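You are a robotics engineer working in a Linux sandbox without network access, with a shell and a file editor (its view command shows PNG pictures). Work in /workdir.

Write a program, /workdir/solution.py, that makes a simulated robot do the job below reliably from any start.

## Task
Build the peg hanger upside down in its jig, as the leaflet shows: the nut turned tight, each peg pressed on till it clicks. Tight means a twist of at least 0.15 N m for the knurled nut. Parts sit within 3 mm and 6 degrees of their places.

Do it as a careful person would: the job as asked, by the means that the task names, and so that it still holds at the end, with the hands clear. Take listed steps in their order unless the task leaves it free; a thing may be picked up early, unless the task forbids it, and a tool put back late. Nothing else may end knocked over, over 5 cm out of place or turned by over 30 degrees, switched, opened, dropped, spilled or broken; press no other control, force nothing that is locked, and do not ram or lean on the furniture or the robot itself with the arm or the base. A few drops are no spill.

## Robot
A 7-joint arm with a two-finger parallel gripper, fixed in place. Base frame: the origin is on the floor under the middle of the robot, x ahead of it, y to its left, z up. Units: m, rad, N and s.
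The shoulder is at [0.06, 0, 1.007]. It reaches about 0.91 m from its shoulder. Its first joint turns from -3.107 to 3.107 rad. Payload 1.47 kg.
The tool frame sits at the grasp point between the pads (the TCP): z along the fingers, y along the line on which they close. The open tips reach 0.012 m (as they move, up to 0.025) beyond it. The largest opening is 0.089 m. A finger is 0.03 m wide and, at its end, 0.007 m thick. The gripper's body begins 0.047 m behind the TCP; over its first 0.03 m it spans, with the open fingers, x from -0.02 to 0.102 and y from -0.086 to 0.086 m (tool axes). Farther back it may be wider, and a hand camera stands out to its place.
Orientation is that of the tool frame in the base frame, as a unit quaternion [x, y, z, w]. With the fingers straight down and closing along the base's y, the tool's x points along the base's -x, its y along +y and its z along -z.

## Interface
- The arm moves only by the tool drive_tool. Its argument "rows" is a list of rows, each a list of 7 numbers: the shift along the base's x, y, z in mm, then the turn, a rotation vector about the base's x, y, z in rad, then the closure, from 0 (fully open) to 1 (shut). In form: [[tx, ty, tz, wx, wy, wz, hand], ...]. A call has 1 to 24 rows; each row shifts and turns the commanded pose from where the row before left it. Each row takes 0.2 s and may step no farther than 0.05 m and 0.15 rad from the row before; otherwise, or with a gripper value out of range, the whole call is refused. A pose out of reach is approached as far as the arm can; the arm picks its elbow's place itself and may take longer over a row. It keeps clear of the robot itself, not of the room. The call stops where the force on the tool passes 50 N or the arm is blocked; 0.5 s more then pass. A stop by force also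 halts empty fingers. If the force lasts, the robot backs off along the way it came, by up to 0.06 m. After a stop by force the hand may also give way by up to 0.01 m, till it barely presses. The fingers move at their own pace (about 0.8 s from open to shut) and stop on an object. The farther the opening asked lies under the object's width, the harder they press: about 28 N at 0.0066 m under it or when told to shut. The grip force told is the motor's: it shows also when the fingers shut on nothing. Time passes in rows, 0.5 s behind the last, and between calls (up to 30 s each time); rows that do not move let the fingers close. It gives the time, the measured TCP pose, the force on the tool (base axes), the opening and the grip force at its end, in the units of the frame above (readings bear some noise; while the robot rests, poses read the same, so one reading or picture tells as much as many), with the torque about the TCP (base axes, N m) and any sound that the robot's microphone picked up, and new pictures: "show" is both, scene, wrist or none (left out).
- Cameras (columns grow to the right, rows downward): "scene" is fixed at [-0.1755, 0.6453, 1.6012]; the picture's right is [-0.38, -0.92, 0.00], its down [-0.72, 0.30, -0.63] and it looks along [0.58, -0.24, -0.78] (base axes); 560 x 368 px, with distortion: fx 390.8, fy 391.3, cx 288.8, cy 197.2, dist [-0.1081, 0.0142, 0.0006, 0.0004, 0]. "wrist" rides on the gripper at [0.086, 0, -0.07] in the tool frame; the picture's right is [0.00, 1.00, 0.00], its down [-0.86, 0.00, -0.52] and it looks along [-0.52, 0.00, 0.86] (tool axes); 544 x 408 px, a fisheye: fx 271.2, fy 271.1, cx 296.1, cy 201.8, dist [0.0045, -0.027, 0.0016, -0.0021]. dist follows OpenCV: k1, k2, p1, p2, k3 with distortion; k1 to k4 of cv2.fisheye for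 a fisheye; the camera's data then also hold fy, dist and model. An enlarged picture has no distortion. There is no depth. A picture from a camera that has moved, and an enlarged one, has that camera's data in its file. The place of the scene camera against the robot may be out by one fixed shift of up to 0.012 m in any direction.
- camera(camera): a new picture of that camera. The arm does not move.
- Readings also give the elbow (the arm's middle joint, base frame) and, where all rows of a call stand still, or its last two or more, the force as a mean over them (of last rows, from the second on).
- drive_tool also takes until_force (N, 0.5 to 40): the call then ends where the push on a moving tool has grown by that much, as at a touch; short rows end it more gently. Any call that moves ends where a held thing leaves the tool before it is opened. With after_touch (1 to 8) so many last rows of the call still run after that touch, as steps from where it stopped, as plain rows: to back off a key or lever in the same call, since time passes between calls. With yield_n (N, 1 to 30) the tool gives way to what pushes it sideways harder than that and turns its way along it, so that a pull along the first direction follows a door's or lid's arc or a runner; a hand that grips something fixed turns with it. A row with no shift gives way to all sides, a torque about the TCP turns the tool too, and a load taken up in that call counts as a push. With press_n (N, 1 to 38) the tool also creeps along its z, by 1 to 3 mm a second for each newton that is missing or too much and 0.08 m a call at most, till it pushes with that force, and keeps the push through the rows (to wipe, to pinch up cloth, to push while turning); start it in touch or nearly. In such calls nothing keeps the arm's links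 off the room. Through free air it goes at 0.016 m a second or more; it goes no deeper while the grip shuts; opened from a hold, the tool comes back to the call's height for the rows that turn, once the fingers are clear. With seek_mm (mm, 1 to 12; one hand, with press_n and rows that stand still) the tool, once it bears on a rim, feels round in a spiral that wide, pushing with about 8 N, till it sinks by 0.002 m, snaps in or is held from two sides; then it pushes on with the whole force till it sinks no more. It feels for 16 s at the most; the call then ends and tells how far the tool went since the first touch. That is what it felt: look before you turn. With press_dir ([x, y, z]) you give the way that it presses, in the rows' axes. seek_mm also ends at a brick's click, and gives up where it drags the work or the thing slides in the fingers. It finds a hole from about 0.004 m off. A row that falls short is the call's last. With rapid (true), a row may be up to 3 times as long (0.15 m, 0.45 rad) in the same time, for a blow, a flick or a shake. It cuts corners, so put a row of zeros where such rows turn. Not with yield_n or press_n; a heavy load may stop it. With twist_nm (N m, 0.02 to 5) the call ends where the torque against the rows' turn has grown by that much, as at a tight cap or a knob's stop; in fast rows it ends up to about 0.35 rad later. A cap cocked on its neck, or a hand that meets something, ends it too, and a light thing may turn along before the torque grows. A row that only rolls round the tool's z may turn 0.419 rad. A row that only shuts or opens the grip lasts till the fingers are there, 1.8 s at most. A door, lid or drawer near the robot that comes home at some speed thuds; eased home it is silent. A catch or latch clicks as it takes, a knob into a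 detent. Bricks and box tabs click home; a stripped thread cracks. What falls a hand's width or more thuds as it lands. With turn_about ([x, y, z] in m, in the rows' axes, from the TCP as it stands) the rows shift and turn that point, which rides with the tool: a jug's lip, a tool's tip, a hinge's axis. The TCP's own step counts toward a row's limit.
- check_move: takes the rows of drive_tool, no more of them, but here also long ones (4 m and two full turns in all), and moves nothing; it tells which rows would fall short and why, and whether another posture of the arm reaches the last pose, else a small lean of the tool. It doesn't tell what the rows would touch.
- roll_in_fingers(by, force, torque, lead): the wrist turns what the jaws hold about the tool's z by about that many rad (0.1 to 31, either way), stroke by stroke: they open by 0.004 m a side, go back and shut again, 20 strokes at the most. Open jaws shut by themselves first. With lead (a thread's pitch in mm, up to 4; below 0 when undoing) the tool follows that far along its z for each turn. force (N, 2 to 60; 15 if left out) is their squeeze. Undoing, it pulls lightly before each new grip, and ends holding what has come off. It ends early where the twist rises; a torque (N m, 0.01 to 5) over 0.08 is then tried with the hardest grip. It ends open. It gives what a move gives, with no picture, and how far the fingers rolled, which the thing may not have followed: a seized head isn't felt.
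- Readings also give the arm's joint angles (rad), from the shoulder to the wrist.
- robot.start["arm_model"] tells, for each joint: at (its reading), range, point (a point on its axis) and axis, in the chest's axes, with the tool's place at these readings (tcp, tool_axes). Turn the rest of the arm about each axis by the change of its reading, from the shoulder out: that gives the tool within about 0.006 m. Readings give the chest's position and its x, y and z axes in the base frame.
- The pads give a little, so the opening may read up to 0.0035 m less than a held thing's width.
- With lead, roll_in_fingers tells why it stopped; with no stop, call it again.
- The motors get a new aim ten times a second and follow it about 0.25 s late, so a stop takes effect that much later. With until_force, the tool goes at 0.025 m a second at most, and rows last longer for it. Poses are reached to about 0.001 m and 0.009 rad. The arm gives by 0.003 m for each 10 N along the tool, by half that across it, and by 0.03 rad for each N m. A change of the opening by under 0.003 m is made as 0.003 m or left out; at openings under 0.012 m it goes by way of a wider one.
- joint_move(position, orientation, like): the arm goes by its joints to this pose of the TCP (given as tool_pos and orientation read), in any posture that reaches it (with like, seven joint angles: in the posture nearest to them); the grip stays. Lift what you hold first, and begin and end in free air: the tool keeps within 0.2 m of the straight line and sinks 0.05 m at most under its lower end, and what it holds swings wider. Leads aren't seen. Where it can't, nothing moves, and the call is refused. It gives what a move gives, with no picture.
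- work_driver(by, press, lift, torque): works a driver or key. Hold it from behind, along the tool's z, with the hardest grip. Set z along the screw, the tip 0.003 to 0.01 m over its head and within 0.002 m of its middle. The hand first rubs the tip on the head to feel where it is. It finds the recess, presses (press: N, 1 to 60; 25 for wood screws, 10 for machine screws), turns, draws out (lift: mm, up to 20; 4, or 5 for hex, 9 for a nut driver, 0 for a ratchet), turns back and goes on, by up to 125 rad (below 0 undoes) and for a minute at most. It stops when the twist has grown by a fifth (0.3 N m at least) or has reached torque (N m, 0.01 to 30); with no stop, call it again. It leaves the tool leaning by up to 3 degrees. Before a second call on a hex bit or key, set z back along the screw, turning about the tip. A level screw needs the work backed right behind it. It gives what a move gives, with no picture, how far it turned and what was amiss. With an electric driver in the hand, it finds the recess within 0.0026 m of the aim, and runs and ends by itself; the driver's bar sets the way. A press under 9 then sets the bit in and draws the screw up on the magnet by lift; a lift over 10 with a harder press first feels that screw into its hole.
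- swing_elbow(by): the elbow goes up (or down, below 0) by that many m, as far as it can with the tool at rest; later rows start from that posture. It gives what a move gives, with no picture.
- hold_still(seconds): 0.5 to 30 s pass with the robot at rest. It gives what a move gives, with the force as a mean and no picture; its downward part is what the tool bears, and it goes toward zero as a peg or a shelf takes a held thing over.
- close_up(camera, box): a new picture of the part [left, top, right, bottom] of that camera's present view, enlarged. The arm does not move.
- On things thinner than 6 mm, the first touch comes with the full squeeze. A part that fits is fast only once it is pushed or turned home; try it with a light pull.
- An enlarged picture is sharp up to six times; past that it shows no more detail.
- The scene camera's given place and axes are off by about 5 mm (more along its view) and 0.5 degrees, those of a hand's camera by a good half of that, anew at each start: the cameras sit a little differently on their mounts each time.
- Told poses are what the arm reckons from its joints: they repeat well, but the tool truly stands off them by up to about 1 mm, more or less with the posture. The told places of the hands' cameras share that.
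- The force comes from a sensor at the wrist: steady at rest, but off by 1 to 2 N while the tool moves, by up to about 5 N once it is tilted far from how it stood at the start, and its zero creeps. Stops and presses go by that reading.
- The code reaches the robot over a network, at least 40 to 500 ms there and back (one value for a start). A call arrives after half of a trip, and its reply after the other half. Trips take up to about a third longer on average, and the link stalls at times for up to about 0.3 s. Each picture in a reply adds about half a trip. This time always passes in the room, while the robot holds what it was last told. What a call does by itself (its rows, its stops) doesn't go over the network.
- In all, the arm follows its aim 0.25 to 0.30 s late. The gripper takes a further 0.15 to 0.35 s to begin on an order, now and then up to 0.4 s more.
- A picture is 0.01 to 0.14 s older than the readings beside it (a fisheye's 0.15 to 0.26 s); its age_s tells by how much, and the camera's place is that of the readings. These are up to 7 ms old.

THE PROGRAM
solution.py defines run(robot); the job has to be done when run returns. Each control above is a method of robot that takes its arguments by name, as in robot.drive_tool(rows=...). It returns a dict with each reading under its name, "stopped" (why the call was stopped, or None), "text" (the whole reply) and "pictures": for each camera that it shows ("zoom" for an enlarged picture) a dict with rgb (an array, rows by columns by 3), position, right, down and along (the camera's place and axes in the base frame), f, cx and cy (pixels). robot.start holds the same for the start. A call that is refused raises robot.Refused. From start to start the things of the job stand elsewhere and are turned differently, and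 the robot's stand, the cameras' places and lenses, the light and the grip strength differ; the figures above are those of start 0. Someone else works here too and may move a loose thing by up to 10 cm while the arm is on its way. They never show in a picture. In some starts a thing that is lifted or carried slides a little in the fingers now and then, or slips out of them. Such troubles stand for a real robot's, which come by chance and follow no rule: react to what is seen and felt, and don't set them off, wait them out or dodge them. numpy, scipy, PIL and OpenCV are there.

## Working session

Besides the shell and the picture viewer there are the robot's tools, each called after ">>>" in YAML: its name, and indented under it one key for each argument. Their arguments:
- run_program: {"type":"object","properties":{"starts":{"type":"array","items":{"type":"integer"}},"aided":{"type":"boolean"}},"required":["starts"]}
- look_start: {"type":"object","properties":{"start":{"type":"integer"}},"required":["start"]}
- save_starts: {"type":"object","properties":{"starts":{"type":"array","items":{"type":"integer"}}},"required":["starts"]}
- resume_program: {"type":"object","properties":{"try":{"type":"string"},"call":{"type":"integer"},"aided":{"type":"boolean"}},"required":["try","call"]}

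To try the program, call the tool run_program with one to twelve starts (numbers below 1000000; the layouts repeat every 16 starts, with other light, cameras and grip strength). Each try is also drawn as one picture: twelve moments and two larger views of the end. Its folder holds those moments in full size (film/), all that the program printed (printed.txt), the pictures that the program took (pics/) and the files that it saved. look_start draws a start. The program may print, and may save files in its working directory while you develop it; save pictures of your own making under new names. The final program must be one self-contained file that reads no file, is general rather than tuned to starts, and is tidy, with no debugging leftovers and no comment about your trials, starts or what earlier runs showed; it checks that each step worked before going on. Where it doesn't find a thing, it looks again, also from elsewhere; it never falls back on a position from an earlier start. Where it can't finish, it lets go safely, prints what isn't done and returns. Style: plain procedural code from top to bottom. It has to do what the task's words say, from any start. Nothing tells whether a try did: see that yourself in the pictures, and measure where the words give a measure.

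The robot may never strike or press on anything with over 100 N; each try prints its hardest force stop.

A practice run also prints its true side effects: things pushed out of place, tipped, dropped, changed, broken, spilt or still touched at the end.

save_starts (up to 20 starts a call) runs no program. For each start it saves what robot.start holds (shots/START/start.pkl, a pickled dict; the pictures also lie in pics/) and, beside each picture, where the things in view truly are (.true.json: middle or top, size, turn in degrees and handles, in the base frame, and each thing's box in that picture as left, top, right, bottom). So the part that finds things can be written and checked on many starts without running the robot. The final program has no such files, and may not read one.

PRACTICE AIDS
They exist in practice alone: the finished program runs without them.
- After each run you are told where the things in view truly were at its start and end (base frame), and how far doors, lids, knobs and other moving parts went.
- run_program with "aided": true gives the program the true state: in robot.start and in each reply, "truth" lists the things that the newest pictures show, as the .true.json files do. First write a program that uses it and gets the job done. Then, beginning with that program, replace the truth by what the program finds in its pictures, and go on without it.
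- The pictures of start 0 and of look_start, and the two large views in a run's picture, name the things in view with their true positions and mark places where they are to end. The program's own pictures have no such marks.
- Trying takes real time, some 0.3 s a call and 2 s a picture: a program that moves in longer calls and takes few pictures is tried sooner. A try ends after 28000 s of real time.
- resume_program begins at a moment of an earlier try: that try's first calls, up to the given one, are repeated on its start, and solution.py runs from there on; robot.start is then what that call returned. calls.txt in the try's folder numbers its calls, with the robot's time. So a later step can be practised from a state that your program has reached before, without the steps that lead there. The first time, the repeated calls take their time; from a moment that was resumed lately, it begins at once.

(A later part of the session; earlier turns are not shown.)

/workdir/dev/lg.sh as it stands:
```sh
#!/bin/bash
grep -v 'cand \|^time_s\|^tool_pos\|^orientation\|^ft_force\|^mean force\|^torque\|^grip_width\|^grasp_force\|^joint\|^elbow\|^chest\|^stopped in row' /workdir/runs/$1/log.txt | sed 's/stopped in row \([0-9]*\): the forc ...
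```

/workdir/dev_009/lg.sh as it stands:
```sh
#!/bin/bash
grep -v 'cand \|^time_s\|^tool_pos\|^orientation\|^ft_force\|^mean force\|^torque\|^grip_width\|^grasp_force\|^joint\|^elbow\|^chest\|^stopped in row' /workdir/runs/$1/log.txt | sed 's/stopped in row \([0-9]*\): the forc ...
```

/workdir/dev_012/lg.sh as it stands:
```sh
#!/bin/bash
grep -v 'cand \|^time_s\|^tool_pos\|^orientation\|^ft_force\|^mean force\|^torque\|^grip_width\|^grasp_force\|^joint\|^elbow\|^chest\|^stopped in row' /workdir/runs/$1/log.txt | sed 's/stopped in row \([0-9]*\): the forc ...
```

>>> run_program:
  starts: [100,101,102,103,104,105]

```text
start 100: the program ran to its end; ended at 812 s after 384 calls; force stops 3, the hardest at 50 N; side effects: none; picture: runs/013_start100/film.png
truly, at the start (base frame, m): slotted hub middle [0.678, 0.329, 0.777], turned -45.0 degrees; curved hanger arm middle [0.356, 0.69, 0.772], turned -58.0 degrees; curved hanger arm middle [0.331, 0.665, 0.772], turned -58.0 degrees; curved hanger arm middle [0.307, 0.64, 0.772], turned -58.0 degrees; curved hanger arm middle [0.282, 0.615, 0.772], turned -58.0 degrees; curved hanger arm middle [0.257, 0.591, 0.772], turned -58.0 degrees; curved hanger arm middle [0.232, 0.566, 0.772], turned -58.0 degrees; curved hanger arm middle [0.208, 0.541, 0.772], turned -58.0 degrees; curved hanger arm middle [0.183, 0.516, 0.772], turned -58.0 degrees; clamp disc middle [0.747, 0.26, 0.769], turned -45.0 degrees; clothes peg middle [0.549, 0.245, 0.796], turned -45.0 degrees; clothes peg middle [0.585, 0.21, 0.796], turned -45.0 degrees; clothes peg middle [0.62, 0.175, 0.796], turned -45.0 degrees; clothes peg middle [0.655, 0.139, 0.796], turned -45.0 degrees; clothes peg middle [0.5, 0.196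, 0.796], turned -45.0 degrees; clothes peg middle [0.535, 0.161, 0.796], turned -45.0 degrees
truly, at the end (base frame, m): slotted hub middle [0.449, 0.414, 0.836], turned -44.0 degrees; curved hanger arm middle [0.356, 0.69, 0.772], turned -58.0 degrees; curved hanger arm middle [0.331, 0.665, 0.772], turned -58.0 degrees; curved hanger arm middle [0.307, 0.64, 0.772], turned -58.0 degrees; curved hanger arm middle [0.511, 0.371, 0.835], turned -45.0 degrees; curved hanger arm middle [0.233, 0.522, 0.774], turned -151.0 degrees; curved hanger arm middle [0.492, 0.475, 0.835], turned 45.0 degrees; curved hanger arm middle [0.407, 0.352, 0.835], turned -135.0 degrees; clothes peg middle [0.55, 0.246, 0.796], turned -38.0 degrees; clothes peg middle [0.585, 0.21, 0.796], turned -45.0 degrees; clothes peg middle [0.194, 0.57, 0.771], turned -24.0 degrees; clothes peg middle [0.535, 0.16, 0.796], turned -45.0 degrees; clothes peg middle [0.571, 0.125, 0.796], turned -45.0 degrees; clothes peg middle [0.606, 0.09, 0.796], turned -45.0 degrees; peg hanger jig board middle [0.449, 0.414, 0.782], turned -45.0 degrees; peg hanger leaflet middle [0.628, 0.662, 0.873], turned -54.0 degrees
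arm 3: the arm is not where it was
arm 3: the arm is not where it was
drop: the arm is not where it was
peg 5: the arm did not get there (stopped in row 13: the force on the tool passed its limit at 50 N (the readings are from after the stop); the commanded pose is now the measured one)
peg 5: the arm did not get there (stopped in row 11: the force on the tool passed its limit at 50 N (the readings are from after the stop); the commanded pose is now the measured one)
peg 5: the arm did not get there (stopped in row 11: the force on the tool passed its limit at 50 N (the readings are from after the stop); the commanded pose is now the measured one)
peg 5: the fingers met something on the way to the peg
peg 5: the fingers met something on the way to the peg
peg 5: the fingers met something on the way to the peg
peg 5: the fingers met something on the way to the peg
peg 5: the fingers met something on the way to the peg
peg 5: the fingers met something on the way to the peg
Stopped, as peg 5 went wrong again and again. Not done: peg 5, drop, peg 3.

start 101: the program ran to its end; ended at 503 s after 252 calls; force stops 0; side effects: none; picture: runs/013_start101/film.png
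truly, at the start (base frame, m): slotted hub middle [0.562, -0.197, 0.777], turned -90.0 degrees; curved hanger arm middle [0.589, 0.286, 0.772], turned -103.0 degrees; curved hanger arm middle [0.554, 0.286, 0.772], turned -103.0 degrees; curved hanger arm middle [0.519, 0.286, 0.772], turned -103.0 degrees; curved hanger arm middle [0.484, 0.286, 0.772], turned -103.0 degrees; curved hanger arm middle [0.449, 0.286, 0.772], turned -103.0 degrees; curved hanger arm middle [0.414, 0.286, 0.772], turned -103.0 degrees; curved hanger arm middle [0.379, 0.286, 0.772], turned -103.0 degrees; curved hanger arm middle [0.344, 0.286, 0.772], turned -103.0 degrees; clamp disc middle [0.562, -0.295, 0.769], turned -90.0 degrees; clothes peg middle [0.412, -0.165, 0.796], turned -90.0 degrees; clothes peg middle [0.412, -0.215, 0.796], turned -90.0 degrees; clothes peg middle [0.412, -0.265, 0.796], turned -90.0 degrees; clothes peg middle [0.412, -0.315, 0.796], turned -90.0 degrees; clothes peg middle [0.342, -0.165, 0.796], turned -90.0 degrees; clothes peg middle [0.342, -0.215, 0.796], turned -90.0 degrees
truly, at the end (base frame, m): slotted hub middle [0.46, 0.025, 0.836], turned -91.0 degrees; curved hanger arm middle [0.589, 0.286, 0.772], turned -103.0 degrees; curved hanger arm middle [0.554, 0.286, 0.772], turned -103.0 degrees; curved hanger arm middle [0.519, 0.286, 0.772], turned -103.0 degrees; curved hanger arm middle [0.504, 0.085, 0.835], turned 44.0 degrees; curved hanger arm middle [0.471, -0.048, 0.835], turned -90.0 degrees; curved hanger arm middle [0.359, 0.18, 0.774], turned 28.0 degrees; curved hanger arm middle [0.534, 0.037, 0.835], turned 0.0 degrees; curved hanger arm middle [0.386, 0.013, 0.835], turned -179.0 degrees; clamp disc middle [0.562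, -0.295, 0.769], turned -90.0 degrees; clothes peg middle [0.412, -0.165, 0.796], turned -90.0 degrees; clothes peg middle [0.412, -0.215, 0.796], turned -90.0 degrees; clothes peg middle [0.412, -0.265, 0.796], turned -90.0 degrees; clothes peg middle [0.412, -0.315, 0.796], turned -90.0 degrees; clothes peg middle [0.484, -0.096, 0.873], turned -90.0 degrees; clothes peg middle [0.582, 0.05, 0.873], turned 0.0 degrees
arm 3: the arm is not where it was
arm 3: the arm is not where it was
drop: the arm is not where it was
arm 6: the arm is not where it was
arm 6: the arm is not where it was
drop: the peg slipped out of the fingers
The hanger is built.

start 102: the program ran to its end; ended at 492 s after 256 calls; force stops 0; side effects: none; picture: runs/013_start102/film.png
truly, at the start (base frame, m): slotted hub middle [0.562, -0.197, 0.777], turned -90.0 degrees; curved hanger arm middle [0.589, 0.286, 0.772], turned -103.0 degrees; curved hanger arm middle [0.554, 0.286, 0.772], turned -103.0 degrees; curved hanger arm middle [0.519, 0.286, 0.772], turned -103.0 degrees; curved hanger arm middle [0.484, 0.286, 0.772], turned -103.0 degrees; curved hanger arm middle [0.449, 0.286, 0.772], turned -103.0 degrees; curved hanger arm middle [0.414, 0.286, 0.772], turned -103.0 degrees; curved hanger arm middle [0.379, 0.286, 0.772], turned -103.0 degrees; curved hanger arm middle [0.344, 0.286, 0.772], turned -103.0 degrees; clamp disc middle [0.562, -0.295, 0.769], turned -90.0 degrees; clothes peg middle [0.412, -0.165, 0.796], turned -90.0 degrees; clothes peg middle [0.412, -0.215, 0.796], turned -90.0 degrees; clothes peg middle [0.412, -0.265, 0.796], turned -90.0 degrees; clothes peg middle [0.412, -0.315, 0.796], turned -90.0 degrees; clothes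 peg middle [0.342, -0.165, 0.796], turned -90.0 degrees; clothes peg middle [0.342, -0.215, 0.796], turned -90.0 degrees
truly, at the end (base frame, m): slotted hub middle [0.459, 0.025, 0.836], turned -90.0 degrees; curved hanger arm middle [0.589, 0.286, 0.772], turned -103.0 degrees; curved hanger arm middle [0.554, 0.286, 0.772], turned -103.0 degrees; curved hanger arm middle [0.519, 0.286, 0.772], turned -103.0 degrees; curved hanger arm middle [0.502, 0.086, 0.835], turned 45.0 degrees; curved hanger arm middle [0.473, -0.049, 0.835], turned -89.0 degrees; curved hanger arm middle [0.452, 0.206, 0.768], turned 168.0 degrees; curved hanger arm middle [0.533, 0.038, 0.835], turned 0.0 degrees; curved hanger arm middle [0.386, 0.011, 0.835], turned -180.0 degrees; clamp disc middle [0.562, -0.295, 0.769], turned -90.0 degrees; clothes peg middle [0.486, -0.097, 0.873], turned -91.0 degrees; clothes peg middle [0.412, -0.215, 0.796], turned -90.0 degrees; clothes peg middle [0.412, -0.265, 0.796], turned -90.0 degrees; clothes peg middle [0.412, -0.315, 0.796], turned -90.0 degrees; clothes peg middle [0.467, -0.181, 0.796], turned -61.0 degrees; clothes peg middle [0.581, 0.051, 0.873], turned -2.0 degrees
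arm 3: the arm is not where it was
arm 3: the arm is not where it was
drop: the arm is not where it was
arm 6: the arm is not where it was
The hanger is built.

start 103: the program ran to its end; ended at 605 s after 301 calls; force stops 0; side effects: none; picture: runs/013_start103/film.png
truly, at the start (base frame, m): slotted hub middle [0.572, 0.293, 0.777], turned -45.0 degrees; curved hanger arm middle [0.25, 0.654, 0.772], turned -58.0 degrees; curved hanger arm middle [0.225, 0.629, 0.772], turned -58.0 degrees; curved hanger arm middle [0.201, 0.605, 0.772], turned -58.0 degrees; curved hanger arm middle [0.176, 0.58, 0.772], turned -58.0 degrees; curved hanger arm middle [0.151, 0.555, 0.772], turned -58.0 degrees; curved hanger arm middle [0.126, 0.53, 0.772], turned -58.0 degrees; curved hanger arm middle [0.102, 0.506, 0.772], turned -58.0 degrees; curved hanger arm middle [0.077, 0.481, 0.772], turned -58.0 degrees; clamp disc middle [0.641, 0.224, 0.769], turned -45.0 degrees; clothes peg middle [0.443, 0.21, 0.796], turned -45.0 degrees; clothes peg middle [0.479, 0.175, 0.796], turned -45.0 degrees; clothes peg middle [0.514, 0.139, 0.796], turned -45.0 degrees; clothes peg middle [0.549, 0.104, 0.796], turned -45.0 degrees; clothes peg middle [0.394, 0.161, 0.796], turned -45.0 degrees; clothes peg middle [0.429, 0.125, 0.796], turned -45.0 degrees
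truly, at the end (base frame, m): slotted hub middle [0.342, 0.378, 0.836], turned -46.0 degrees; curved hanger arm middle [0.25, 0.654, 0.772], turned -58.0 degrees; curved hanger arm middle [0.332, 0.452, 0.835], turned 88.0 degrees; curved hanger arm middle [0.201, 0.605, 0.772], turned -58.0 degrees; curved hanger arm middle [0.177, 0.585, 0.772], turned -54.0 degrees; curved hanger arm middle [0.402, 0.334, 0.835], turned -46.0 degrees; curved hanger arm middle [0.22, 0.536, 0.768], turned 0.0 degrees; curved hanger arm middle [0.386, 0.438, 0.835], turned 44.0 degrees; curved hanger arm middle [0.299, 0.317, 0.835], turned -134.0 degrees; clamp disc middle [0.641, 0.224, 0.769], turned -45.0 degrees; clothes peg middle [0.443, 0.21, 0.796], turned -45.0 degrees; clothes peg middle [0.479, 0.175, 0.796], turned -45.0 degrees; clothes peg middle [0.514, 0.139, 0.796], turned -45.0 degrees; clothes peg middle [0.549, 0.104, 0.796], turned -45.0 degrees; clothes peg middle [0.557, 0.278, 0.796], turned 45.0 degrees; clothes peg middle [0.412, 0.481, 0.873], turned 44.0 degrees
arm 1: the arm is not where it was
arm 3: the arm is not where it was
arm 3: the arm is not where it was
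arm 3: the arm is not where it was
drop: the arm is not where it was
arm 6: the arm is not where it was
arm 6: the arm is not where it was
peg 5: the arm did not get there (None)
The hanger is built.

start 104: the program ran to its end; ended at 616 s after 328 calls; force stops 0; side effects: none; picture: runs/013_start104/film.png
truly, at the start (base frame, m): slotted hub middle [0.562, -0.197, 0.777], turned -90.0 degrees; curved hanger arm middle [0.589, 0.286, 0.772], turned -103.0 degrees; curved hanger arm middle [0.554, 0.286, 0.772], turned -103.0 degrees; curved hanger arm middle [0.519, 0.286, 0.772], turned -103.0 degrees; curved hanger arm middle [0.484, 0.286, 0.772], turned -103.0 degrees; curved hanger arm middle [0.449, 0.286, 0.772], turned -103.0 degrees; curved hanger arm middle [0.414, 0.286, 0.772], turned -103.0 degrees; curved hanger arm middle [0.379, 0.286, 0.772], turned -103.0 degrees; curved hanger arm middle [0.344, 0.286, 0.772], turned -103.0 degrees; clamp disc middle [0.562, -0.295, 0.769], turned -90.0 degrees; clothes peg middle [0.412, -0.165, 0.796], turned -90.0 degrees; clothes peg middle [0.412, -0.215, 0.796], turned -90.0 degrees; clothes peg middle [0.412, -0.265, 0.796], turned -90.0 degrees; clothes peg middle [0.412, -0.315, 0.796], turned -90.0 degrees; clothes peg middle [0.342, -0.165, 0.796], turned -90.0 degrees; clothes peg middle [0.342, -0.215, 0.796], turned -90.0 degrees
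truly, at the end (base frame, m): slotted hub middle [0.46, 0.025, 0.836], turned -96.0 degrees; curved hanger arm middle [0.508, 0.082, 0.835], turned 42.0 degrees; curved hanger arm middle [0.465, -0.05, 0.835], turned -96.0 degrees; curved hanger arm middle [0.519, 0.286, 0.772], turned -103.0 degrees; curved hanger arm middle [0.486, 0.286, 0.772], turned -105.0 degrees; curved hanger arm middle [0.456, 0.288, 0.772], turned -99.0 degrees; curved hanger arm middle [0.459, 0.296, 0.773], turned -84.0 degrees; curved hanger arm middle [0.534, 0.031, 0.835], turned -3.0 degrees; curved hanger arm middle [0.386, 0.018, 0.835], turned 176.0 degrees; clamp disc middle [0.562, -0.295, 0.769], turned -90.0 degrees; clothes peg middle [0.389, 0.315, 0.796], turned -112.0 degrees; clothes peg middle [0.473, -0.099, 0.873], turned -97.0 degrees; clothes peg middle [0.412, -0.265, 0.796], turned -90.0 degrees; clothes peg middle [0.412, -0.315, 0.796], turned -90.0 degrees; clothes peg middle [0.503, -0.175, 0.796], turned -75.0 degrees; clothes peg middle [0.583, 0.042, 0.873], turned -4.0 degrees
arm 3: the arm is not where it was
arm 3: the arm is not where it was
arm 3: the arm is not where it was
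drop: the arm is not where it was
arm 6: the arm is not where it was
peg 3: the peg cannot be made out in the fingers
peg 3: the peg did not click
peg 3: the peg did not click
The hanger is built.

start 105: the program ran to its end; ended at 494 s after 260 calls; force stops 0; side effects: none; picture: runs/013_start105/film.png
truly, at the start (base frame, m): slotted hub middle [0.607, 0.258, 0.777], turned -45.0 degrees; curved hanger arm middle [0.285, 0.619, 0.772], turned -58.0 degrees; curved hanger arm middle [0.261, 0.594, 0.772], turned -58.0 degrees; curved hanger arm middle [0.236, 0.569, 0.772], turned -58.0 degrees; curved hanger arm middle [0.211, 0.545, 0.772], turned -58.0 degrees; curved hanger arm middle [0.186, 0.52, 0.772], turned -58.0 degrees; curved hanger arm middle [0.162, 0.495, 0.772], turned -58.0 degrees; curved hanger arm middle [0.137, 0.47, 0.772], turned -58.0 degrees; curved hanger arm middle [0.112, 0.446, 0.772], turned -58.0 degrees; clamp disc middle [0.677, 0.189, 0.769], turned -45.0 degrees; clothes peg middle [0.479, 0.175, 0.796], turned -45.0 degrees; clothes peg middle [0.514, 0.139, 0.796], turned -45.0 degrees; clothes peg middle [0.549, 0.104, 0.796], turned -45.0 degrees; clothes peg middle [0.585, 0.069, 0.796], turned -45.0 degrees; clothes peg middle [0.429, 0.125, 0.796], turned -45.0 degrees; clothes peg middle [0.465, 0.09, 0.796], turned -45.0 degrees
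truly, at the end (base frame, m): slotted hub middle [0.378, 0.342, 0.836], turned -45.0 degrees; curved hanger arm middle [0.285, 0.619, 0.772], turned -58.0 degrees; curved hanger arm middle [0.263, 0.597, 0.772], turned -56.0 degrees; curved hanger arm middle [0.236, 0.569, 0.772], turned -58.0 degrees; curved hanger arm middle [0.365, 0.416, 0.835], turned 91.0 degrees; curved hanger arm middle [0.439, 0.3, 0.835], turned -43.0 degrees; curved hanger arm middle [0.206, 0.58, 0.771], turned 164.0 degrees; curved hanger arm middle [0.421, 0.403, 0.835], turned 45.0 degrees; curved hanger arm middle [0.335, 0.281, 0.835], turned -135.0 degrees; clamp disc middle [0.677, 0.189, 0.769], turned -45.0 degrees; clothes peg middle [0.478, 0.175, 0.796], turned -45.0 degrees; clothes peg middle [0.483, 0.276, 0.873], turned -43.0 degrees; clothes peg middle [0.549, 0.104, 0.796], turned -45.0 degrees; clothes peg middle [0.584, 0.068, 0.796], turned -45.0 degrees; clothes peg middle [0.459, 0.142, 0.796], turned -47.0 degrees; clothes peg middle [0.446, 0.446, 0.873], turned 45.0 degrees
arm 3: the arm is not where it was
arm 3: the arm is not where it was
arm 3: the arm is not where it was
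drop: the arm is not where it was
arm 6: the arm is not where it was
drop: the peg slipped out of the fingers
The hanger is built.
```

```bash
cd /workdir; for s in 100 101 102 103 104 105; do echo "=== $s"; dev/lg.sh 013_start$s 210 | grep -A400 "== drop" | grep "==\|STRAY\|spots\|close look\|DROPPED\|!!\|put aside\|grip \|MISS" | grep -v "True 9.0\|True 12.0"| cut -c1-190; done | head -330
```

```text
=== 100
[ 124.0|v17] == drop 0
[ 133.7|v18] close look arm 0.92 0.85 [-0.15 -0.19 0.09 0.02 -0.02 -0.06]
[ 148.9|v18] DROPPED arm [-231.58 -68.9 0. ]
[ 148.9|v18] == arm 3 0
[ 155.5|v19] spots [(-324.0, -135.0, 1079), (-249.0, -104.0, 3568)]
[ 170.2|v22] STRAY arm [199.0, 516.0, 786.0] 0.86 (array([-232.83, -74.98, 7.91]), array([0.01, 1. , 0.01]))
[ 178.4|v23] close look arm 0.95 0.11 [-0.3 0.84 0.16 0.1 -0.02 -0.07]
[ 178.4|v23] !! arm 3 the arm is not where it was
[ 178.4|v23] == arm 3 1
[ 184.0|v24] spots [(-324.0, -136.0, 1078), (-279.0, -137.0, 1153), (-232.0, -84.0, 2266)]
[ 199.3|v27] STRAY arm [225.0, 517.0, 786.0] 0.92 (array([-232.8 , -74.93, 8.04]), array([0.01, 1. , 0.01]))
[ 206.9|v28] close look arm 0.96 0.11 [-0.69 0.84 -0.1 0.11 -0. -0.11]
[ 206.9|v28] !! arm 3 the arm is not where it was
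[ 206.9|v28] == arm 3 2
[ 212.6|v29] spots [(-324.0, -136.0, 1093), (-248.0, -102.0, 3400)]
[ 227.3|v32] STRAY arm [201.0, 516.0, 786.0] 0.89 (array([-232.54, -74.98, 8.11]), array([0.01, 1. , 0. ]))
[ 237.7|v33] close look arm 0.94 0.83 [-0.94 -0.78 0.21 0.02 -0.03 0.01]
[ 254.1|v35] == drop 0
[ 258.2|v36] close look arm 0.98 0.14 [ 0.42 0.76 0.06 -0.39 0.02 -0.24]
[ 258.2|v36] !! drop the arm is not where it was
[ 258.2|v36] == drop 1
[ 258.2|v36] == arm 6 0
[ 263.0|v37] spots [(-269.0, -112.0, 4636)]
[ 277.0|v40] STRAY arm [179.0, 524.0, 786.0] 0.33 (array([-280.4 , -225.3 , 21.23]), array([ 0.14, -0.99, 0.05]))
[ 286.6|v41] close look arm 0.95 0.86 [-1.07 -0.59 0.2 0.02 -0.03 -0.14]
[ 309.5|v43] == drop 0
[ 313.0|v44] close look peg 1.0 0.88 [-0.88 -0.78 -0.02 0.03 -0.02 -0.04]
[ 326.5|v44] DROPPED peg [236.99 -16.73 0. ]
[ 326.5|v44] == peg 5 0
[ 331.3|v45] spots [(222.0, -27.0, 692)]
[ 348.6|v48] STRAY peg [587.0, 238.0, 786.0] 0.67 (array([219.52, -43.05, 9.5 ]), array([ 1. , -0. , -0.09]))
[ 357.3|v49] close look peg 0.81 0.88 [-0.51 -0.12 -0.28 0.22 0.52 0.06]
[ 357.3|v49] grip peg room -4.17 lean 0.08 False 12.0 [-4. 0. 62.]
[ 373.2|v49] put aside peg [-322.22 -53.34 12.58] [-0.12 -1.4 0.63 -0.35 -0.22 0.17] tilt 1.66 gap 1.91 hand (np.float64(2.7444448971173956), array([0.04, 0.08, 0. ])) [1.054, 0.681, 0.225, 
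[ 379.9|v49] MISS [0.86 0.19 5.76] stopped in row 13: the force on the tool passed its limit at 50 N (the readings are from after the stop); the commanded pose is now the measured one
[ 379.9|v49] !! peg 5 the arm did not get there (stopped in row 13: the force on the tool passed its limit at 50 N (the readings are from after the stop); the commanded pose is now the measu
[ 379.9|v49] == peg 5 1
[ 384.6|v50] spots [(-295.0, -40.0, 1196)]
[ 399.6|v53] STRAY peg [211.0, 594.0, 786.0] 0.84 (array([-290.27, -39.05, 9.62]), array([ 1. , -0. , -0.08]))
[ 406.1|v54] close look peg 0.97 0.94 [-0.26 0.12 0.23 0.04 0.3 -0.14]
[ 406.1|v54] grip peg room 24.01 lean 0.08 False 12.0 [-4. 0. 50.]
[ 417.7|v54] put aside peg [-322.22 -83.34 12.58] [-0.45 -0.51 -0.29 0.02 0.35 -0.26] tilt 1.66 gap 2.99 hand (np.float64(-0.3908649370714778), array([0.02, 0.07, 0. ])) [1.443, 0.6, -0.176,
[ 429.5|v54] MISS [-0.79 -0.23 3.56] stopped in row 11: the force on the tool passed its limit at 50 N (the readings are from after the stop); the commanded pose is now the measured one
[ 429.5|v54] !! peg 5 the arm did not get there (stopped in row 11: the force on the tool passed its limit at 50 N (the readings are from after the stop); the commanded pose is now the measu
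[ 429.5|v54] == peg 5 2
[ 434.2|v55] spots [(-297.0, -71.0, 1196)]
[ 449.6|v58] STRAY peg [188.0, 573.0, 786.0] 0.82 (array([-291.07, -70.19, 9.49]), array([ 1. , -0. , -0.08]))
[ 456.4|v59] close look peg 0.98 0.94 [-0.14 0.01 0.05 -0. 0.28 -0.25]
[ 456.4|v59] grip peg room 36.4 lean 0.08 False 12.0 [-4. 0. 50.]
[ 468.1|v59] put aside peg [-322.22 -83.34 12.58] [-0.49 -0.43 -0.24 -0.1 0.51 -0.02] tilt 1.66 gap 2.42 hand (np.float64(-0.3947911196997615), array([0.03, 0.07, 0. ])) [1.459, 0.6, -0.192,
[ 479.9|v59] MISS [-1.49 -0.63 3.26] stopped in row 11: the force on the tool passed its limit at 50 N (the readings are from after the stop); the commanded pose is now the measured one
[ 479.9|v59] !! peg 5 the arm did not get there (stopped in row 11: the force on the tool passed its limit at 50 N (the readings are from after the stop); the commanded pose is now the measu
[ 479.9|v59] == peg 5 3
[ 484.6|v60] spots [(-296.0, -71.0, 1202)]
[ 499.8|v63] STRAY peg [189.0, 572.0, 786.0] 0.81 (array([-290.26, -69.71, 9.45]), array([ 1. , 0. , -0.09]))
[ 506.1|v64] close look peg 0.98 0.94 [-0.34 -0.09 0.12 -0. 0.45 -0.13]
[ 506.1|v64] grip peg room 35.5 lean 0.08 False 12.0 [-4. 0. 50.]
[ 517.7|v64] put aside peg [-322.22 -83.34 12.58] [-0.37 -0.57 -0.69 -0.1 0.44 -0.21] tilt 1.66 gap 2.82 hand (np.float64(-0.3889006988756292), array([0.03, 0.08, 0. ])) [1.464, 0.602, -0.20
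[ 529.5|v64] grip peg room 19.6 lean 0.96 False 12.0 [ 5.04 -0. 35.09]
[ 533.6|v64] !! peg 5 the fingers met something on the way to the peg
[ 533.6|v64] == peg 5 4
[ 539.8|v65] spots [(-297.0, -71.0, 1217)]
[ 555.0|v68] STRAY peg [189.0, 573.0, 786.0] 0.84 (array([-291.42, -70.12, 9.5 ]), array([-1. , 0. , -0.09]))
[ 561.1|v69] close look peg 0.96 0.94 [ 0.17 -0.07 0.17 0.07 -0.36 -0.34]
[ 561.1|v69] grip peg room 36.45 lean 0.08 False 12.0 [ 4. 0. 50.]
[ 572.6|v69] put aside peg [-322.22 -83.34 12.58] [ 0.31 0.18 0.56 0.15 -0.37 0.05] tilt 1.66 gap 3.08 hand (np.float64(-0.3967530574655716), array([0.03, 0.07, 0. ])) [1.449, 0.597, -0.187,
[ 584.4|v69] grip peg room 19.69 lean 0.96 False 12.0 [-5.04 0. 35.09]
[ 588.1|v69] !! peg 5 the fingers met something on the way to the peg
[ 588.1|v69] == peg 5 5
[ 592.8|v70] spots [(-295.0, -71.0, 1198)]
[ 608.4|v73] STRAY peg [190.0, 571.0, 786.0] 0.83 (array([-289.56, -69.94, 9.51]), array([-1. , 0. , -0.09]))
[ 616.0|v74] close look peg 0.96 0.94 [ 0.45 0.24 0.31 -0. -0.53 -0.29]
[ 616.0|v74] grip peg room 34.94 lean 0.08 False 12.0 [ 4. 0. 50.]
[ 627.8|v74] put aside peg [-322.22 -83.34 12.58] [ 0.09 0.2 -0.28 0.11 0.12 -0.13] tilt 1.66 gap 2.77 hand (np.float64(-0.39479111969976155), array([0.03, 0.08, 0. ])) [1.452, 0.6, -0.192, 
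[ 639.9|v74] grip peg room 19.52 lean 0.96 False 12.0 [-5.04 0. 35.09]
[ 643.5|v74] !! peg 5 the fingers met something on the way to the peg
[ 643.5|v74] == peg 5 6
[ 646.8|v74] MISS [ 2.29 -1.18 -0.51] None
[ 649.7|v75] spots [(-295.0, -71.0, 1199)]
[ 665.0|v78] STRAY peg [189.0, 572.0, 786.0] 0.74 (array([-289.96, -69.9 , 9.93]), array([-1. , -0.01, -0.09]))
[ 672.6|v79] close look peg 0.97 0.94 [ 0.29 0.39 -0.21 -0.19 -0.41 0.22]
[ 672.6|v79] grip peg room 35.73 lean 0.08 False 12.0 [ 4. 0. 50.]
[ 684.2|v79] put aside peg [-322.22 -83.34 12.58] [-0.6 0.68 -0.17 0.33 0.09 0.16] tilt 1.66 gap 3.8 hand (np.float64(-0.403034448878577), array([0.04, 0.08, 0. ])) [1.447, 0.593, -0.187, 1.
[ 696.0|v79] grip peg room 19.8 lean 0.96 False 12.0 [-5.04 0. 35.09]
[ 699.9|v79] !! peg 5 the fingers met something on the way to the peg
[ 699.9|v79] == peg 5 7
[ 704.6|v80] spots [(-296.0, -70.0, 1201)]
[ 720.7|v83] STRAY peg [189.0, 573.0, 786.0] 0.82 (array([-290.73, -69.66, 9.5 ]), array([-1. , 0. , -0.09]))
[ 727.9|v84] close look peg 0.97 0.94 [ 0.48 0.16 0.23 -0.02 -0.61 -0.11]
[ 727.9|v84] grip peg room 36.35 lean 0.08 False 12.0 [ 4. 0. 50.]
[ 740.0|v84] put aside peg [-322.22 -83.34 12.58] [-0.24 0.61 0.29 0.6 0.19 0.1 ] tilt 1.66 gap 3.07 hand (np.float64(-0.4049951127935916), array([0.03, 0.08, 0. ])) [1.447, 0.595, -0.185, 1
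[ 751.7|v84] grip peg room 19.73 lean 0.96 False 12.0 [-5.04 0. 35.09]
[ 755.5|v84] !! peg 5 the fingers met something on the way to the peg
[ 755.5|v84] == peg 5 8
[ 760.2|v85] spots [(-296.0, -71.0, 1208)]
[ 776.0|v88] STRAY peg [189.0, 572.0, 786.0] 0.79 (array([-289.77, -69.84, 9.5 ]), array([ 1. , -0. , -0.08]))
[ 782.2|v89] close look peg 0.97 0.94 [-0.13 -0.08 -0.15 -0.03 0.25 -0.24]
[ 782.2|v89] grip peg room 35.41 lean 0.08 False 12.0 [-4. 0. 50.]
[ 793.7|v89] put aside peg [-322.22 -83.34 12.58] [ 0.27 -1. -0.35 -0.61 -0.27 0.11] tilt 1.66 gap 3.17 hand (np.float64(-0.40932061080017346), array([0.04, 0.08, 0. ])) [1.454, 0.597, -0.19
[ 805.9|v89] grip peg room 19.66 lean 0.96 False 12.0 [ 5.04 -0. 35.09]
[ 809.9|v89] !! peg 5 the fingers met something on the way to the peg
=== 101
[ 124.6|v17] == drop 0
[ 134.1|v18] close look arm 0.95 0.88 [-0.86 1.26 0.09 -0.01 -0.02 -0.15]
[ 147.2|v18] DROPPED arm [-232.16 -32.68 0. ]
[ 147.2|v18] == arm 3 0
[ 151.8|v19] spots [(-325.0, -134.0, 1160), (-267.0, -134.0, 1706), (-218.0, 6.0, 222), (-191.0, -43.0, 980)]
[ 166.1|v22] STRAY arm [417.0, 216.0, 785.0] 0.89 (array([-195.17, -21.1 , 20.05]), array([-0.17, -0.98, -0. ]))
[ 174.9|v23] close look arm 0.84 0.14 [ 0.64 -1.43 0.21 -0.3 0.18 0.69]
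[ 174.9|v23] !! arm 3 the arm is not where it was
[ 174.9|v23] == arm 3 1
[ 179.3|v24] spots [(-321.0, -133.0, 1295), (-264.0, -133.0, 1900), (-218.0, 7.0, 272), (-191.0, -42.0, 1157)]
[ 194.0|v27] STRAY arm [417.0, 215.0, 785.0] 0.85 (array([-194.98, -21.51, 19.93]), array([-0.17, -0.99, -0.01]))
[ 202.2|v28] close look arm 0.87 0.14 [-0.63 -0.63 0.19 -0.01 0.29 -0.07]
[ 202.2|v28] !! arm 3 the arm is not where it was
[ 202.2|v28] == arm 3 2
[ 206.5|v29] spots [(-321.0, -133.0, 1312), (-265.0, -133.0, 1899), (-218.0, 6.0, 273), (-191.0, -42.0, 1156)]
[ 222.1|v32] STRAY arm [417.0, 216.0, 785.0] 0.83 (array([-194.99, -21.41, 20.29]), array([-0.17, -0.99, 0.01]))
[ 231.4|v33] close look arm 0.92 0.78 [-0.57 0.44 0.06 -0. -0.01 0.1 ]
[ 247.9|v35] == drop 0
[ 251.9|v36] close look arm 0.27 0.0 [ 0.19 0.19 2.86 0.55 2.54 -0.37]
[ 251.9|v36] !! drop the arm is not where it was
[ 251.9|v36] == drop 1
[ 251.9|v36] == arm 6 0
[ 256.4|v37] spots [(-321.0, -133.0, 1343), (-263.0, -133.0, 2079), (-164.0, -96.0, 1750)]
[ 269.3|v40] STRAY arm [363.0, 189.0, 785.0] 0.87 (array([-153.48, -98.61, 8.32]), array([0.01, 1. , 0.01]))
[ 277.6|v41] close look arm 0.92 0.14 [ 0.27 0.99 0.19 0.27 0.01 -0.29]
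[ 277.6|v41] !! arm 6 the arm is not where it was
[ 277.6|v41] == arm 6 1
[ 282.0|v42] spots [(-272.0, -140.0, 3716), (-163.0, -99.0, 2181), (-45.0, 157.0, 350)]
[ 294.6|v45] STRAY arm [617.0, 71.0, 785.0] 0.24 (array([-17.66, 238. , 34.02]), array([0.69, 0.71, 0.12]))
[ 310.2|v48] STRAY arm [361.0, 188.0, 785.0] 0.9 (array([-153.49, -98.51, 8.75]), array([0.01, 1. , 0.02]))
[ 319.8|v49] close look arm 0.94 0.14 [0.33 0.2 0.07 0.49 0.09 0.35]
[ 319.8|v49] !! arm 6 the arm is not where it was
[ 319.8|v49] == arm 6 2
[ 325.9|v50] spots [(-272.0, -139.0, 3698), (-163.0, -99.0, 2175), (-43.0, 160.0, 580)]
[ 338.8|v53] STRAY arm [620.0, 69.0, 785.0] 0.19 (array([-35.28, 227.38, 65.58]), array([-0.1 , -0.98, -0.16]))
[ 354.4|v56] STRAY arm [361.0, 188.0, 785.0] 0.8 (array([-153.58, -98.46, 8.12]), array([ 0.01, 1. , -0.01]))
[ 362.6|v57] close look arm 0.91 0.85 [-0.34 0.35 0.08 0.01 -0.03 0.02]
[ 383.9|v59] == drop 0
[ 387.3|v60] close look peg 0.99 0.88 [-0.51 -0.15 -0. -0.06 -0.01 -2.5 ]
[ 397.9|v60] !! drop the peg slipped out of the fingers
[ 397.9|v60] == drop 1
[ 397.9|v60] == peg 5 0
[ 411.6|v62] close look peg 1.0 0.88 [-0.05 0.57 0.08 -0.03 0.01 0.23]
[ 437.5|v64] == drop 0
[ 441.6|v65] close look peg 0.99 0.88 [-0.13 0.42 0.06 -0.01 0.01 -1.27]
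[ 454.7|v65] DROPPED peg [112.1 -6.96 0. ]
[ 454.7|v65] == peg 3 0
[ 459.2|v66] spots [(75.0, -64.0, 371)]
[ 472.4|v69] STRAY peg [396.0, -50.0, 785.0] 0.0 None
[ 477.4|v70] close look peg 1.0 0.88 [ 0.8 0.72 -0.04 -0. 0.08 177.08]
=== 102
[ 122.0|v17] == drop 0
[ 131.1|v18] close look arm 0.94 0.82 [-0.1 -0.01 -0.02 0.01 -0. -0.04]
[ 145.4|v18] DROPPED arm [-201.46 27.24 0. ]
[ 145.4|v18] == arm 3 0
[ 151.5|v19] spots [(-324.0, -127.0, 1154), (-269.0, -128.0, 1664), (-72.0, -214.0, 7975), (-189.0, -7.0, 1975)]
[ 165.1|v22] STRAY arm [452.0, 213.0, 785.0] 0.93 (array([-178.06, -7.19, 11.17]), array([-0., -1., -0.]))
[ 172.5|v23] close look arm 0.94 0.14 [-0.35 -0.83 -0. -0.41 0.07 -0.04]
[ 172.5|v23] !! arm 3 the arm is not where it was
[ 172.5|v23] == arm 3 1
[ 177.7|v24] spots [(-322.0, -128.0, 1337), (-266.0, -129.0, 1858), (-187.0, -8.0, 2192)]
[ 192.1|v27] STRAY arm [451.0, 212.0, 785.0] 0.89 (array([-178.05, -7.11, 11.32]), array([ 0. , -1. , -0.01]))
[ 199.2|v28] close look arm 0.87 0.14 [-0.16 -0.82 -0.11 -0.34 0.08 0.04]
[ 199.2|v28] !! arm 3 the arm is not where it was
[ 199.2|v28] == arm 3 2
[ 204.2|v29] spots [(-322.0, -128.0, 1348), (-267.0, -129.0, 1904), (-188.0, -8.0, 2184)]
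[ 218.3|v32] STRAY arm [451.0, 212.0, 785.0] 0.83 (array([-178.21, -6.8 , 10.87]), array([-0.01, -1. , -0.01]))
[ 227.2|v33] close look arm 0.95 0.85 [ 0.17 -0.45 0.05 0.02 -0.01 0.06]
[ 244.2|v35] == drop 0
[ 248.3|v36] close look arm 0.91 0.14 [ 0.12 -0.68 0.35 -0.3 0.11 -0.26]
[ 248.3|v36] !! drop the arm is not where it was
[ 248.3|v36] == drop 1
[ 248.3|v36] == arm 6 0
[ 252.9|v37] spots [(-321.0, -129.0, 1389), (-266.0, -129.0, 1945), (-187.0, -8.0, 2172)]
[ 266.6|v40] STRAY arm [451.0, 212.0, 785.0] 0.89 (array([-178.22, -7.13, 10.84]), array([-0. , -1. , -0.01]))
[ 273.4|v41] close look arm 0.9 0.13 [-0.62 -1.06 0.11 -0.49 0.11 -0.28]
[ 273.4|v41] !! arm 6 the arm is not where it was
[ 273.4|v41] == arm 6 1
[ 278.6|v42] spots [(-321.0, -128.0, 1344), (-265.0, -129.0, 1876), (-187.0, -7.0, 2178)]
[ 292.2|v45] STRAY arm [451.0, 212.0, 785.0] 0.83 (array([-178.25, -6.94, 10.27]), array([-0.01, -1. , -0.02]))
[ 300.4|v46] close look arm 0.94 0.87 [-0.31 -1.4 -0.08 0.01 0.01 -0.01]
[ 321.0|v48] == drop 0
[ 324.3|v49] close look peg 1.0 0.88 [ 0.01 -0.18 0.05 0. 0.03 0.08]
[ 335.6|v49] DROPPED peg [209.91 -2.52 0. ]
[ 335.6|v49] == peg 5 0
[ 346.8|v51] close look peg 1.0 0.88 [-0.29 -0.35 0.09 0.01 0.03 1.7 ]
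[ 369.5|v53] == drop 0
[ 373.6|v54] close look peg 1.0 0.88 [-0.06 -0.84 0.05 0. 0.03 0.01]
[ 385.8|v54] DROPPED peg [131.1 41.71 0. ]
[ 385.8|v54] == peg 3 0
[ 389.6|v55] spots [(186.0, 68.0, 1573)]
[ 403.7|v58] STRAY peg [530.0, -161.0, 785.0] 0.83 (array([182.22, 68.29, 8.79]), array([ 1. , -0.01, -0.09]))
[ 414.4|v59] close look peg 0.98 0.94 [ 0.23 -0.27 -0.49 0.23 0.21 -0.19]
[ 414.4|v59] grip peg room 6.55 lean 0.08 False 12.0 [-4. 0. 50.]
[ 427.6|v59] put aside peg [-314.66 -124.66 12.58] [-0.19 -0.28 -0.53 -0.72 -0.17 -0.01] tilt 1.66 gap 2.62 hand (np.float64(-0.8063665697179928), array([0.06, 0.06, 0. ])) [0.939, 0.204, -0
[ 439.3|v59] grip peg room 22.49 lean 0.96 False 12.0 [ 5.04 -0. 35.09]
[ 454.6|v59] put aside peg [-290. 20. 0.] [ 1.32 -0.77 1.59 -0.55 -0.23 -0.62] tilt 0.0 gap 26.54 hand (np.float64(3.124589875121311), array([ 0.01, -0.69, 0. ])) [0.682, 0.237, 0.066, 2.34,
[ 470.1|v61] close look peg 0.85 0.75 [ 0.84 -0.66 -0.03 -0.04 0.04 0.22]
=== 103
[ 139.3|v19] == drop 0
[ 149.0|v20] close look arm 0.94 0.81 [-0.73 0.29 -0.05 -0. -0.01 0.07]
[ 160.8|v20] DROPPED arm [-221.22 56.43 0. ]
[ 160.8|v20] == arm 3 0
[ 164.1|v21] spots [(-263.0, -126.0, 2069), (-201.0, 20.0, 1834), (-50.0, -206.0, 4432)]
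[ 177.7|v24] STRAY arm [215.0, 534.0, 786.0] 0.78 (array([-200.19, 26.79, 11.24]), array([-0. , -1. , -0.01]))
[ 184.6|v25] close look arm 0.94 0.14 [ 0.61 -0.56 -0.43 -0.46 0.07 -0.24]
[ 184.6|v25] !! arm 3 the arm is not where it was
[ 184.6|v25] == arm 3 1
[ 191.2|v26] spots [(-292.0, -129.0, 4368), (-201.0, 18.0, 2006), (-69.0, -215.0, 8548)]
[ 206.2|v29] STRAY arm [214.0, 533.0, 786.0] 0.88 (array([-199.67, 26.92, 11.62]), array([-0. , -1. , -0.01]))
[ 212.8|v30] close look arm 0.94 0.14 [ 0.31 -0.41 0.29 -0.23 0.08 -0.31]
[ 212.8|v30] !! arm 3 the arm is not where it was
[ 212.8|v30] == arm 3 2
[ 225.7|v32] close look arm 0.25 0.46 [ 1.93 -10.67 0.03 -0. 0. 6.83]
[ 225.7|v32] !! arm 3 the arm is not where it was
[ 225.7|v32] == arm 3 3
[ 229.6|v33] spots [(-349.0, -145.0, 313), (-302.0, -144.0, 714), (-206.0, 10.0, 1255), (-49.0, 158.0, 535)]
[ 244.0|v36] STRAY arm [420.0, 524.0, 786.0] 0.3 (array([-63.68, 212.23, 36.41]), array([0.33, 0.92, 0.2 ]))
[ 259.3|v39] STRAY arm [205.0, 530.0, 786.0] 0.93 (array([-199.64, 26.94, 11.54]), array([-0. , -1. , -0.02]))
[ 268.4|v40] close look arm 0.95 0.88 [-1.06 0.75 0.04 0. -0.01 0.02]
[ 286.8|v42] == drop 0
[ 290.3|v43] close look arm 0.94 0.11 [ 0.15 -0.25 -0.29 0.05 0.02 0.32]
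[ 290.3|v43] !! drop the arm is not where it was
[ 290.3|v43] == drop 1
[ 290.3|v43] == arm 6 0
[ 294.4|v44] spots [(-287.0, -129.0, 4434), (-201.0, 18.0, 2011), (-67.0, -215.0, 8119)]
[ 308.2|v47] STRAY arm [214.0, 532.0, 786.0] 0.92 (array([-199.78, 26.89, 11.56]), array([-0. , -1. , -0.01]))
[ 314.5|v48] close look arm 0.95 0.14 [ 0.27 -0.52 0.11 -0.27 0.06 -0.27]
[ 314.5|v48] !! arm 6 the arm is not where it was
[ 314.5|v48] == arm 6 1
[ 326.7|v50] close look arm 0.32 0.28 [ 6.03 -11.87 0.04 -0. -0. 8.37]
[ 326.7|v50] !! arm 6 the arm is not where it was
[ 326.7|v50] == arm 6 2
[ 330.6|v51] spots [(-313.0, -144.0, 1744), (-206.0, 10.0, 1284), (-50.0, 158.0, 535)]
[ 345.1|v54] STRAY arm [419.0, 525.0, 786.0] 0.22 (array([-32.25, 225.57, 25.21]), array([-0.08, -0.84, 0.54]))
[ 360.4|v57] STRAY arm [205.0, 531.0, 786.0] 0.92 (array([-199.64, 26.94, 11.2 ]), array([-0. , -1. , -0.02]))
[ 368.7|v58] close look arm 0.97 0.88 [-0.88 0.4 -0.05 0. -0.01 -0.04]
[ 391.0|v60] == drop 0
[ 394.5|v61] close look peg 1.0 0.88 [-0.28 0.78 -0.09 -0.02 -0.03 -4.1 ]
[ 407.2|v61] DROPPED peg [242.39 62.36 0. ]
[ 407.2|v61] == peg 5 0
[ 410.6|v62] spots [(221.0, 23.0, 799)]
[ 424.8|v65] STRAY peg [516.0, 238.0, 786.0] 0.65 (array([219.34, 8.6 , 6.51]), array([ 0.01, 1. , -0.02]))
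[ 437.9|v66] close look peg 0.84 0.88 [-0.3 -0.75 0.37 -0.79 -0.05 0.12]
[ 437.9|v66] grip peg room 3.3 lean 0.01 False 19.0 [ 0. -4. 37.]
[ 449.8|v66] MISS [ 0.46 0.81 69.94] None
[ 449.8|v66] !! peg 5 the arm did not get there (None)
[ 449.8|v66] == peg 5 1
[ 456.5|v66] put aside peg [-314.75 -124.75 6.95] [ 0.25 -0.44 0.12 -0.13 0.11 -0.23] tilt 1.58 gap 2.03 hand (np.float64(-0.003999994666679467), array([-0. , 0.01, 0. ])) [2.059, 0.466, -0.
[ 468.4|v66] grip peg room 19.02 lean 0.96 False 19.0 [ 0. 8.1 35.29]
[ 488.1|v66] put aside peg [220. 80. 0.] [-0.3 1.75 0.41 -0.32 -0.12 -0.1 ] tilt 0.0 gap 27.6 hand (np.float64(-0.7832731120625693), array([0.44, 0.44, 0. ])) [0.77, 0.944, -0.794, 1.36, 1.0
[ 503.4|v68] close look peg 1.0 0.88 [-0.76 0.79 -0.06 -0.01 -0.03 3.15]
[ 531.7|v70] == drop 0
[ 536.1|v71] close look peg 1.0 0.88 [ -0.39 0.54 -0.08 0.05 -0.03 -177.73]
[ 551.1|v71] DROPPED peg [ 94.23 -58.64 0. ]
[ 551.1|v71] == peg 3 0
[ 557.4|v72] spots [(83.0, -67.0, 1056)]
[ 571.3|v75] STRAY peg [354.0, 272.0, 786.0] 0.79 (array([103.18, -63.91, 97.31]), array([ 0., -0., 1.]))
[ 579.6|v76] close look peg 0.99 0.88 [ 0.2 -0.21 -0.02 0.01 0.01 -0.15]
=== 104
[ 123.8|v17] == drop 0
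[ 133.4|v18] close look arm 0.91 0.85 [-0.54 -0.43 0.25 0.01 -0.04 -0.05]
[ 147.3|v18] DROPPED arm [-254.02 39.72 0. ]
[ 147.3|v18] == arm 3 0
[ 152.9|v19] spots [(-301.0, -127.0, 3322), (-272.0, 19.0, 2530), (-112.0, -209.0, 7038)]
[ 166.3|v22] STRAY arm [250.0, 136.0, 785.0] 0.35 (array([-110.64, -259.78, 50.62]), array([ 0.24, 0.92, -0.31]))
[ 181.6|v25] STRAY arm [479.0, 297.0, 785.0] 0.92 (array([-261.17, 1.3 , 21.25]), array([-0.04, 0.99, -0.09]))
[ 190.7|v26] close look arm 0.89 0.14 [-1.35 1.13 0.39 0.12 0.09 -0.56]
[ 190.7|v26] !! arm 3 the arm is not where it was
[ 190.7|v26] == arm 3 1
[ 196.1|v27] spots [(-299.0, -130.0, 3880), (-295.0, 33.0, 295), (-248.0, 1.0, 381)]
[ 211.4|v30] STRAY arm [461.0, 273.0, 785.0] 0.91 (array([-260.98, 1.43, 21.08]), array([-0.04, 0.99, -0.1 ]))
[ 221.1|v31] close look arm 0.75 0.14 [-0.63 0.61 -0.25 0.06 -0.01 0.26]
[ 221.1|v31] !! arm 3 the arm is not where it was
[ 221.1|v31] == arm 3 2
[ 232.2|v33] close look arm 0.27 0.19 [ 6.38 1.06 0.01 -0. 0. 3.13]
[ 232.2|v33] !! arm 3 the arm is not where it was
[ 232.2|v33] == arm 3 3
[ 237.3|v34] spots [(-321.0, -141.0, 1693), (-287.0, 25.0, 265), (-241.0, -6.0, 240)]
[ 252.5|v37] STRAY arm [453.0, 265.0, 785.0] 0.85 (array([-261.07, 1.63, 21.34]), array([-0.04, 1. , -0.09]))
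[ 261.3|v38] close look arm 0.94 0.88 [-1.02 -0.19 0.2 0.01 -0.04 -0.12]
[ 278.2|v40] == drop 0
[ 281.9|v41] close look arm 0.82 0.14 [ 0.01 0.86 -0.41 0.26 -0.03 -0.15]
[ 281.9|v41] !! drop the arm is not where it was
[ 281.9|v41] == drop 1
[ 281.9|v41] == arm 6 0
[ 285.7|v42] spots [(-301.0, -130.0, 3485), (-295.0, 33.0, 308), (-249.0, 1.0, 397)]
[ 299.7|v45] STRAY arm [461.0, 274.0, 785.0] 0.91 (array([-261.21, 1.46, 21.08]), array([-0.04, 0.99, -0.1 ]))
[ 309.2|v46] close look arm 0.69 0.14 [-0.47 0.56 0.01 0.08 -0.04 0.36]
[ 309.2|v46] !! arm 6 the arm is not where it was
[ 309.2|v46] == arm 6 1
[ 313.1|v47] spots [(-301.0, -130.0, 3082), (-295.0, 33.0, 295), (-249.0, 2.0, 393)]
[ 327.7|v50] STRAY arm [461.0, 274.0, 785.0] 0.86 (array([-261.05, 1.31, 21.2 ]), array([-0.04, 1. , -0.09]))
[ 336.5|v51] close look arm 0.89 0.86 [-1.41 -0.49 0.26 0.01 -0.04 -0.15]
[ 358.8|v53] == drop 0
[ 362.3|v54] close look peg 1.0 0.88 [-1.27 -1.31 -0.02 0.03 -0.03 -0.6 ]
[ 374.3|v54] DROPPED peg [201.32 46.5 0. ]
[ 374.3|v54] == peg 5 0
[ 383.9|v56] close look peg 1.0 0.88 [-0.71 -0.76 0.03 0.05 -0.01 0.69]
[ 410.9|v58] == drop 0
[ 415.2|v59] close look peg 1.0 0.88 [-0.7 -0.99 -0.01 0.04 -0.02 1.31]
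[ 428.4|v59] DROPPED peg [130.68 1.72 0. ]
[ 428.4|v59] == peg 3 0
[ 431.8|v60] spots []
[ 436.2|v61] close look peg 1.0 0.88 [-0.92 -0.59 -0. 0.04 -0.02 0.04]
[ 445.2|v62] !! peg 3 the peg cannot be made out in the fingers
[ 445.2|v62] == peg 3 1
[ 470.7|v63] !! peg 3 the peg did not click
[ 470.7|v63] == peg 3 2
[ 486.8|v64] !! peg 3 the peg did not click
[ 486.8|v64] == peg 3 3
[ 494.7|v64] put aside peg [-255. -70. 0.] [-0.46 -0.33 2.21 0.04 -0.02 -0.69] tilt 0.0 gap 46.85 hand (np.float64(-0.7858907877735347), array([ 0.01, -0. , 0. ])) [0.723, 0.089, -0.019, 2.3
[ 503.6|v65] spots [(-237.0, -62.0, 1291)]
[ 519.6|v68] STRAY peg [397.0, 261.0, 785.0] 0.64 (array([-230.81, -60.23, 8.38]), array([-0.02, -1. , -0.01]))
[ 527.2|v69] close look peg 0.87 0.88 [ 0.48 0.65 0.98 0.75 -0.02 -0.87]
[ 527.2|v69] grip peg room 13.98 lean 0.01 False 19.0 [-0. 4. 50.]
[ 538.8|v69] put aside peg [-314.75 -124.75 6.95] [-0.62 -2.38 -0.93 0.07 0.64 -0.25] tilt 1.58 gap 4.22 hand (np.float64(-0.8037412948809132), array([0. , 0.01, 0. ])) [0.826, 0.199, -0.049
[ 551.1|v69] grip peg room 22.56 lean 0.96 False 19.0 [-0. -8.1 35.29]
[ 568.1|v69] put aside peg [-290. -70. 0.] [ 1.49 0.02 6.42 0.09 0.46 -0.22] tilt 0.0 gap 32.3 hand (np.float64(-0.4063326238978511), array([0.23, 0.58, 0. ])) [0.82, 0.511, -0.368, 1.85, 0.
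[ 577.5|v70] spots []
[ 588.5|v71] close look peg 1.0 0.88 [-1.12 -0.49 -0.02 0.05 -0.03 -1.65]
=== 105
[ 119.7|v17] == drop 0
[ 129.0|v18] close look arm 0.97 0.8 [-0.48 0.55 -0. 0.01 -0.02 -0.01]
[ 142.8|v18] DROPPED arm [-227.75 13.88 0. ]
[ 142.8|v18] == arm 3 0
[ 154.9|v20] close look arm 0.29 0.5 [-2.82 -8.17 0.03 0. -0. 2.92]
```

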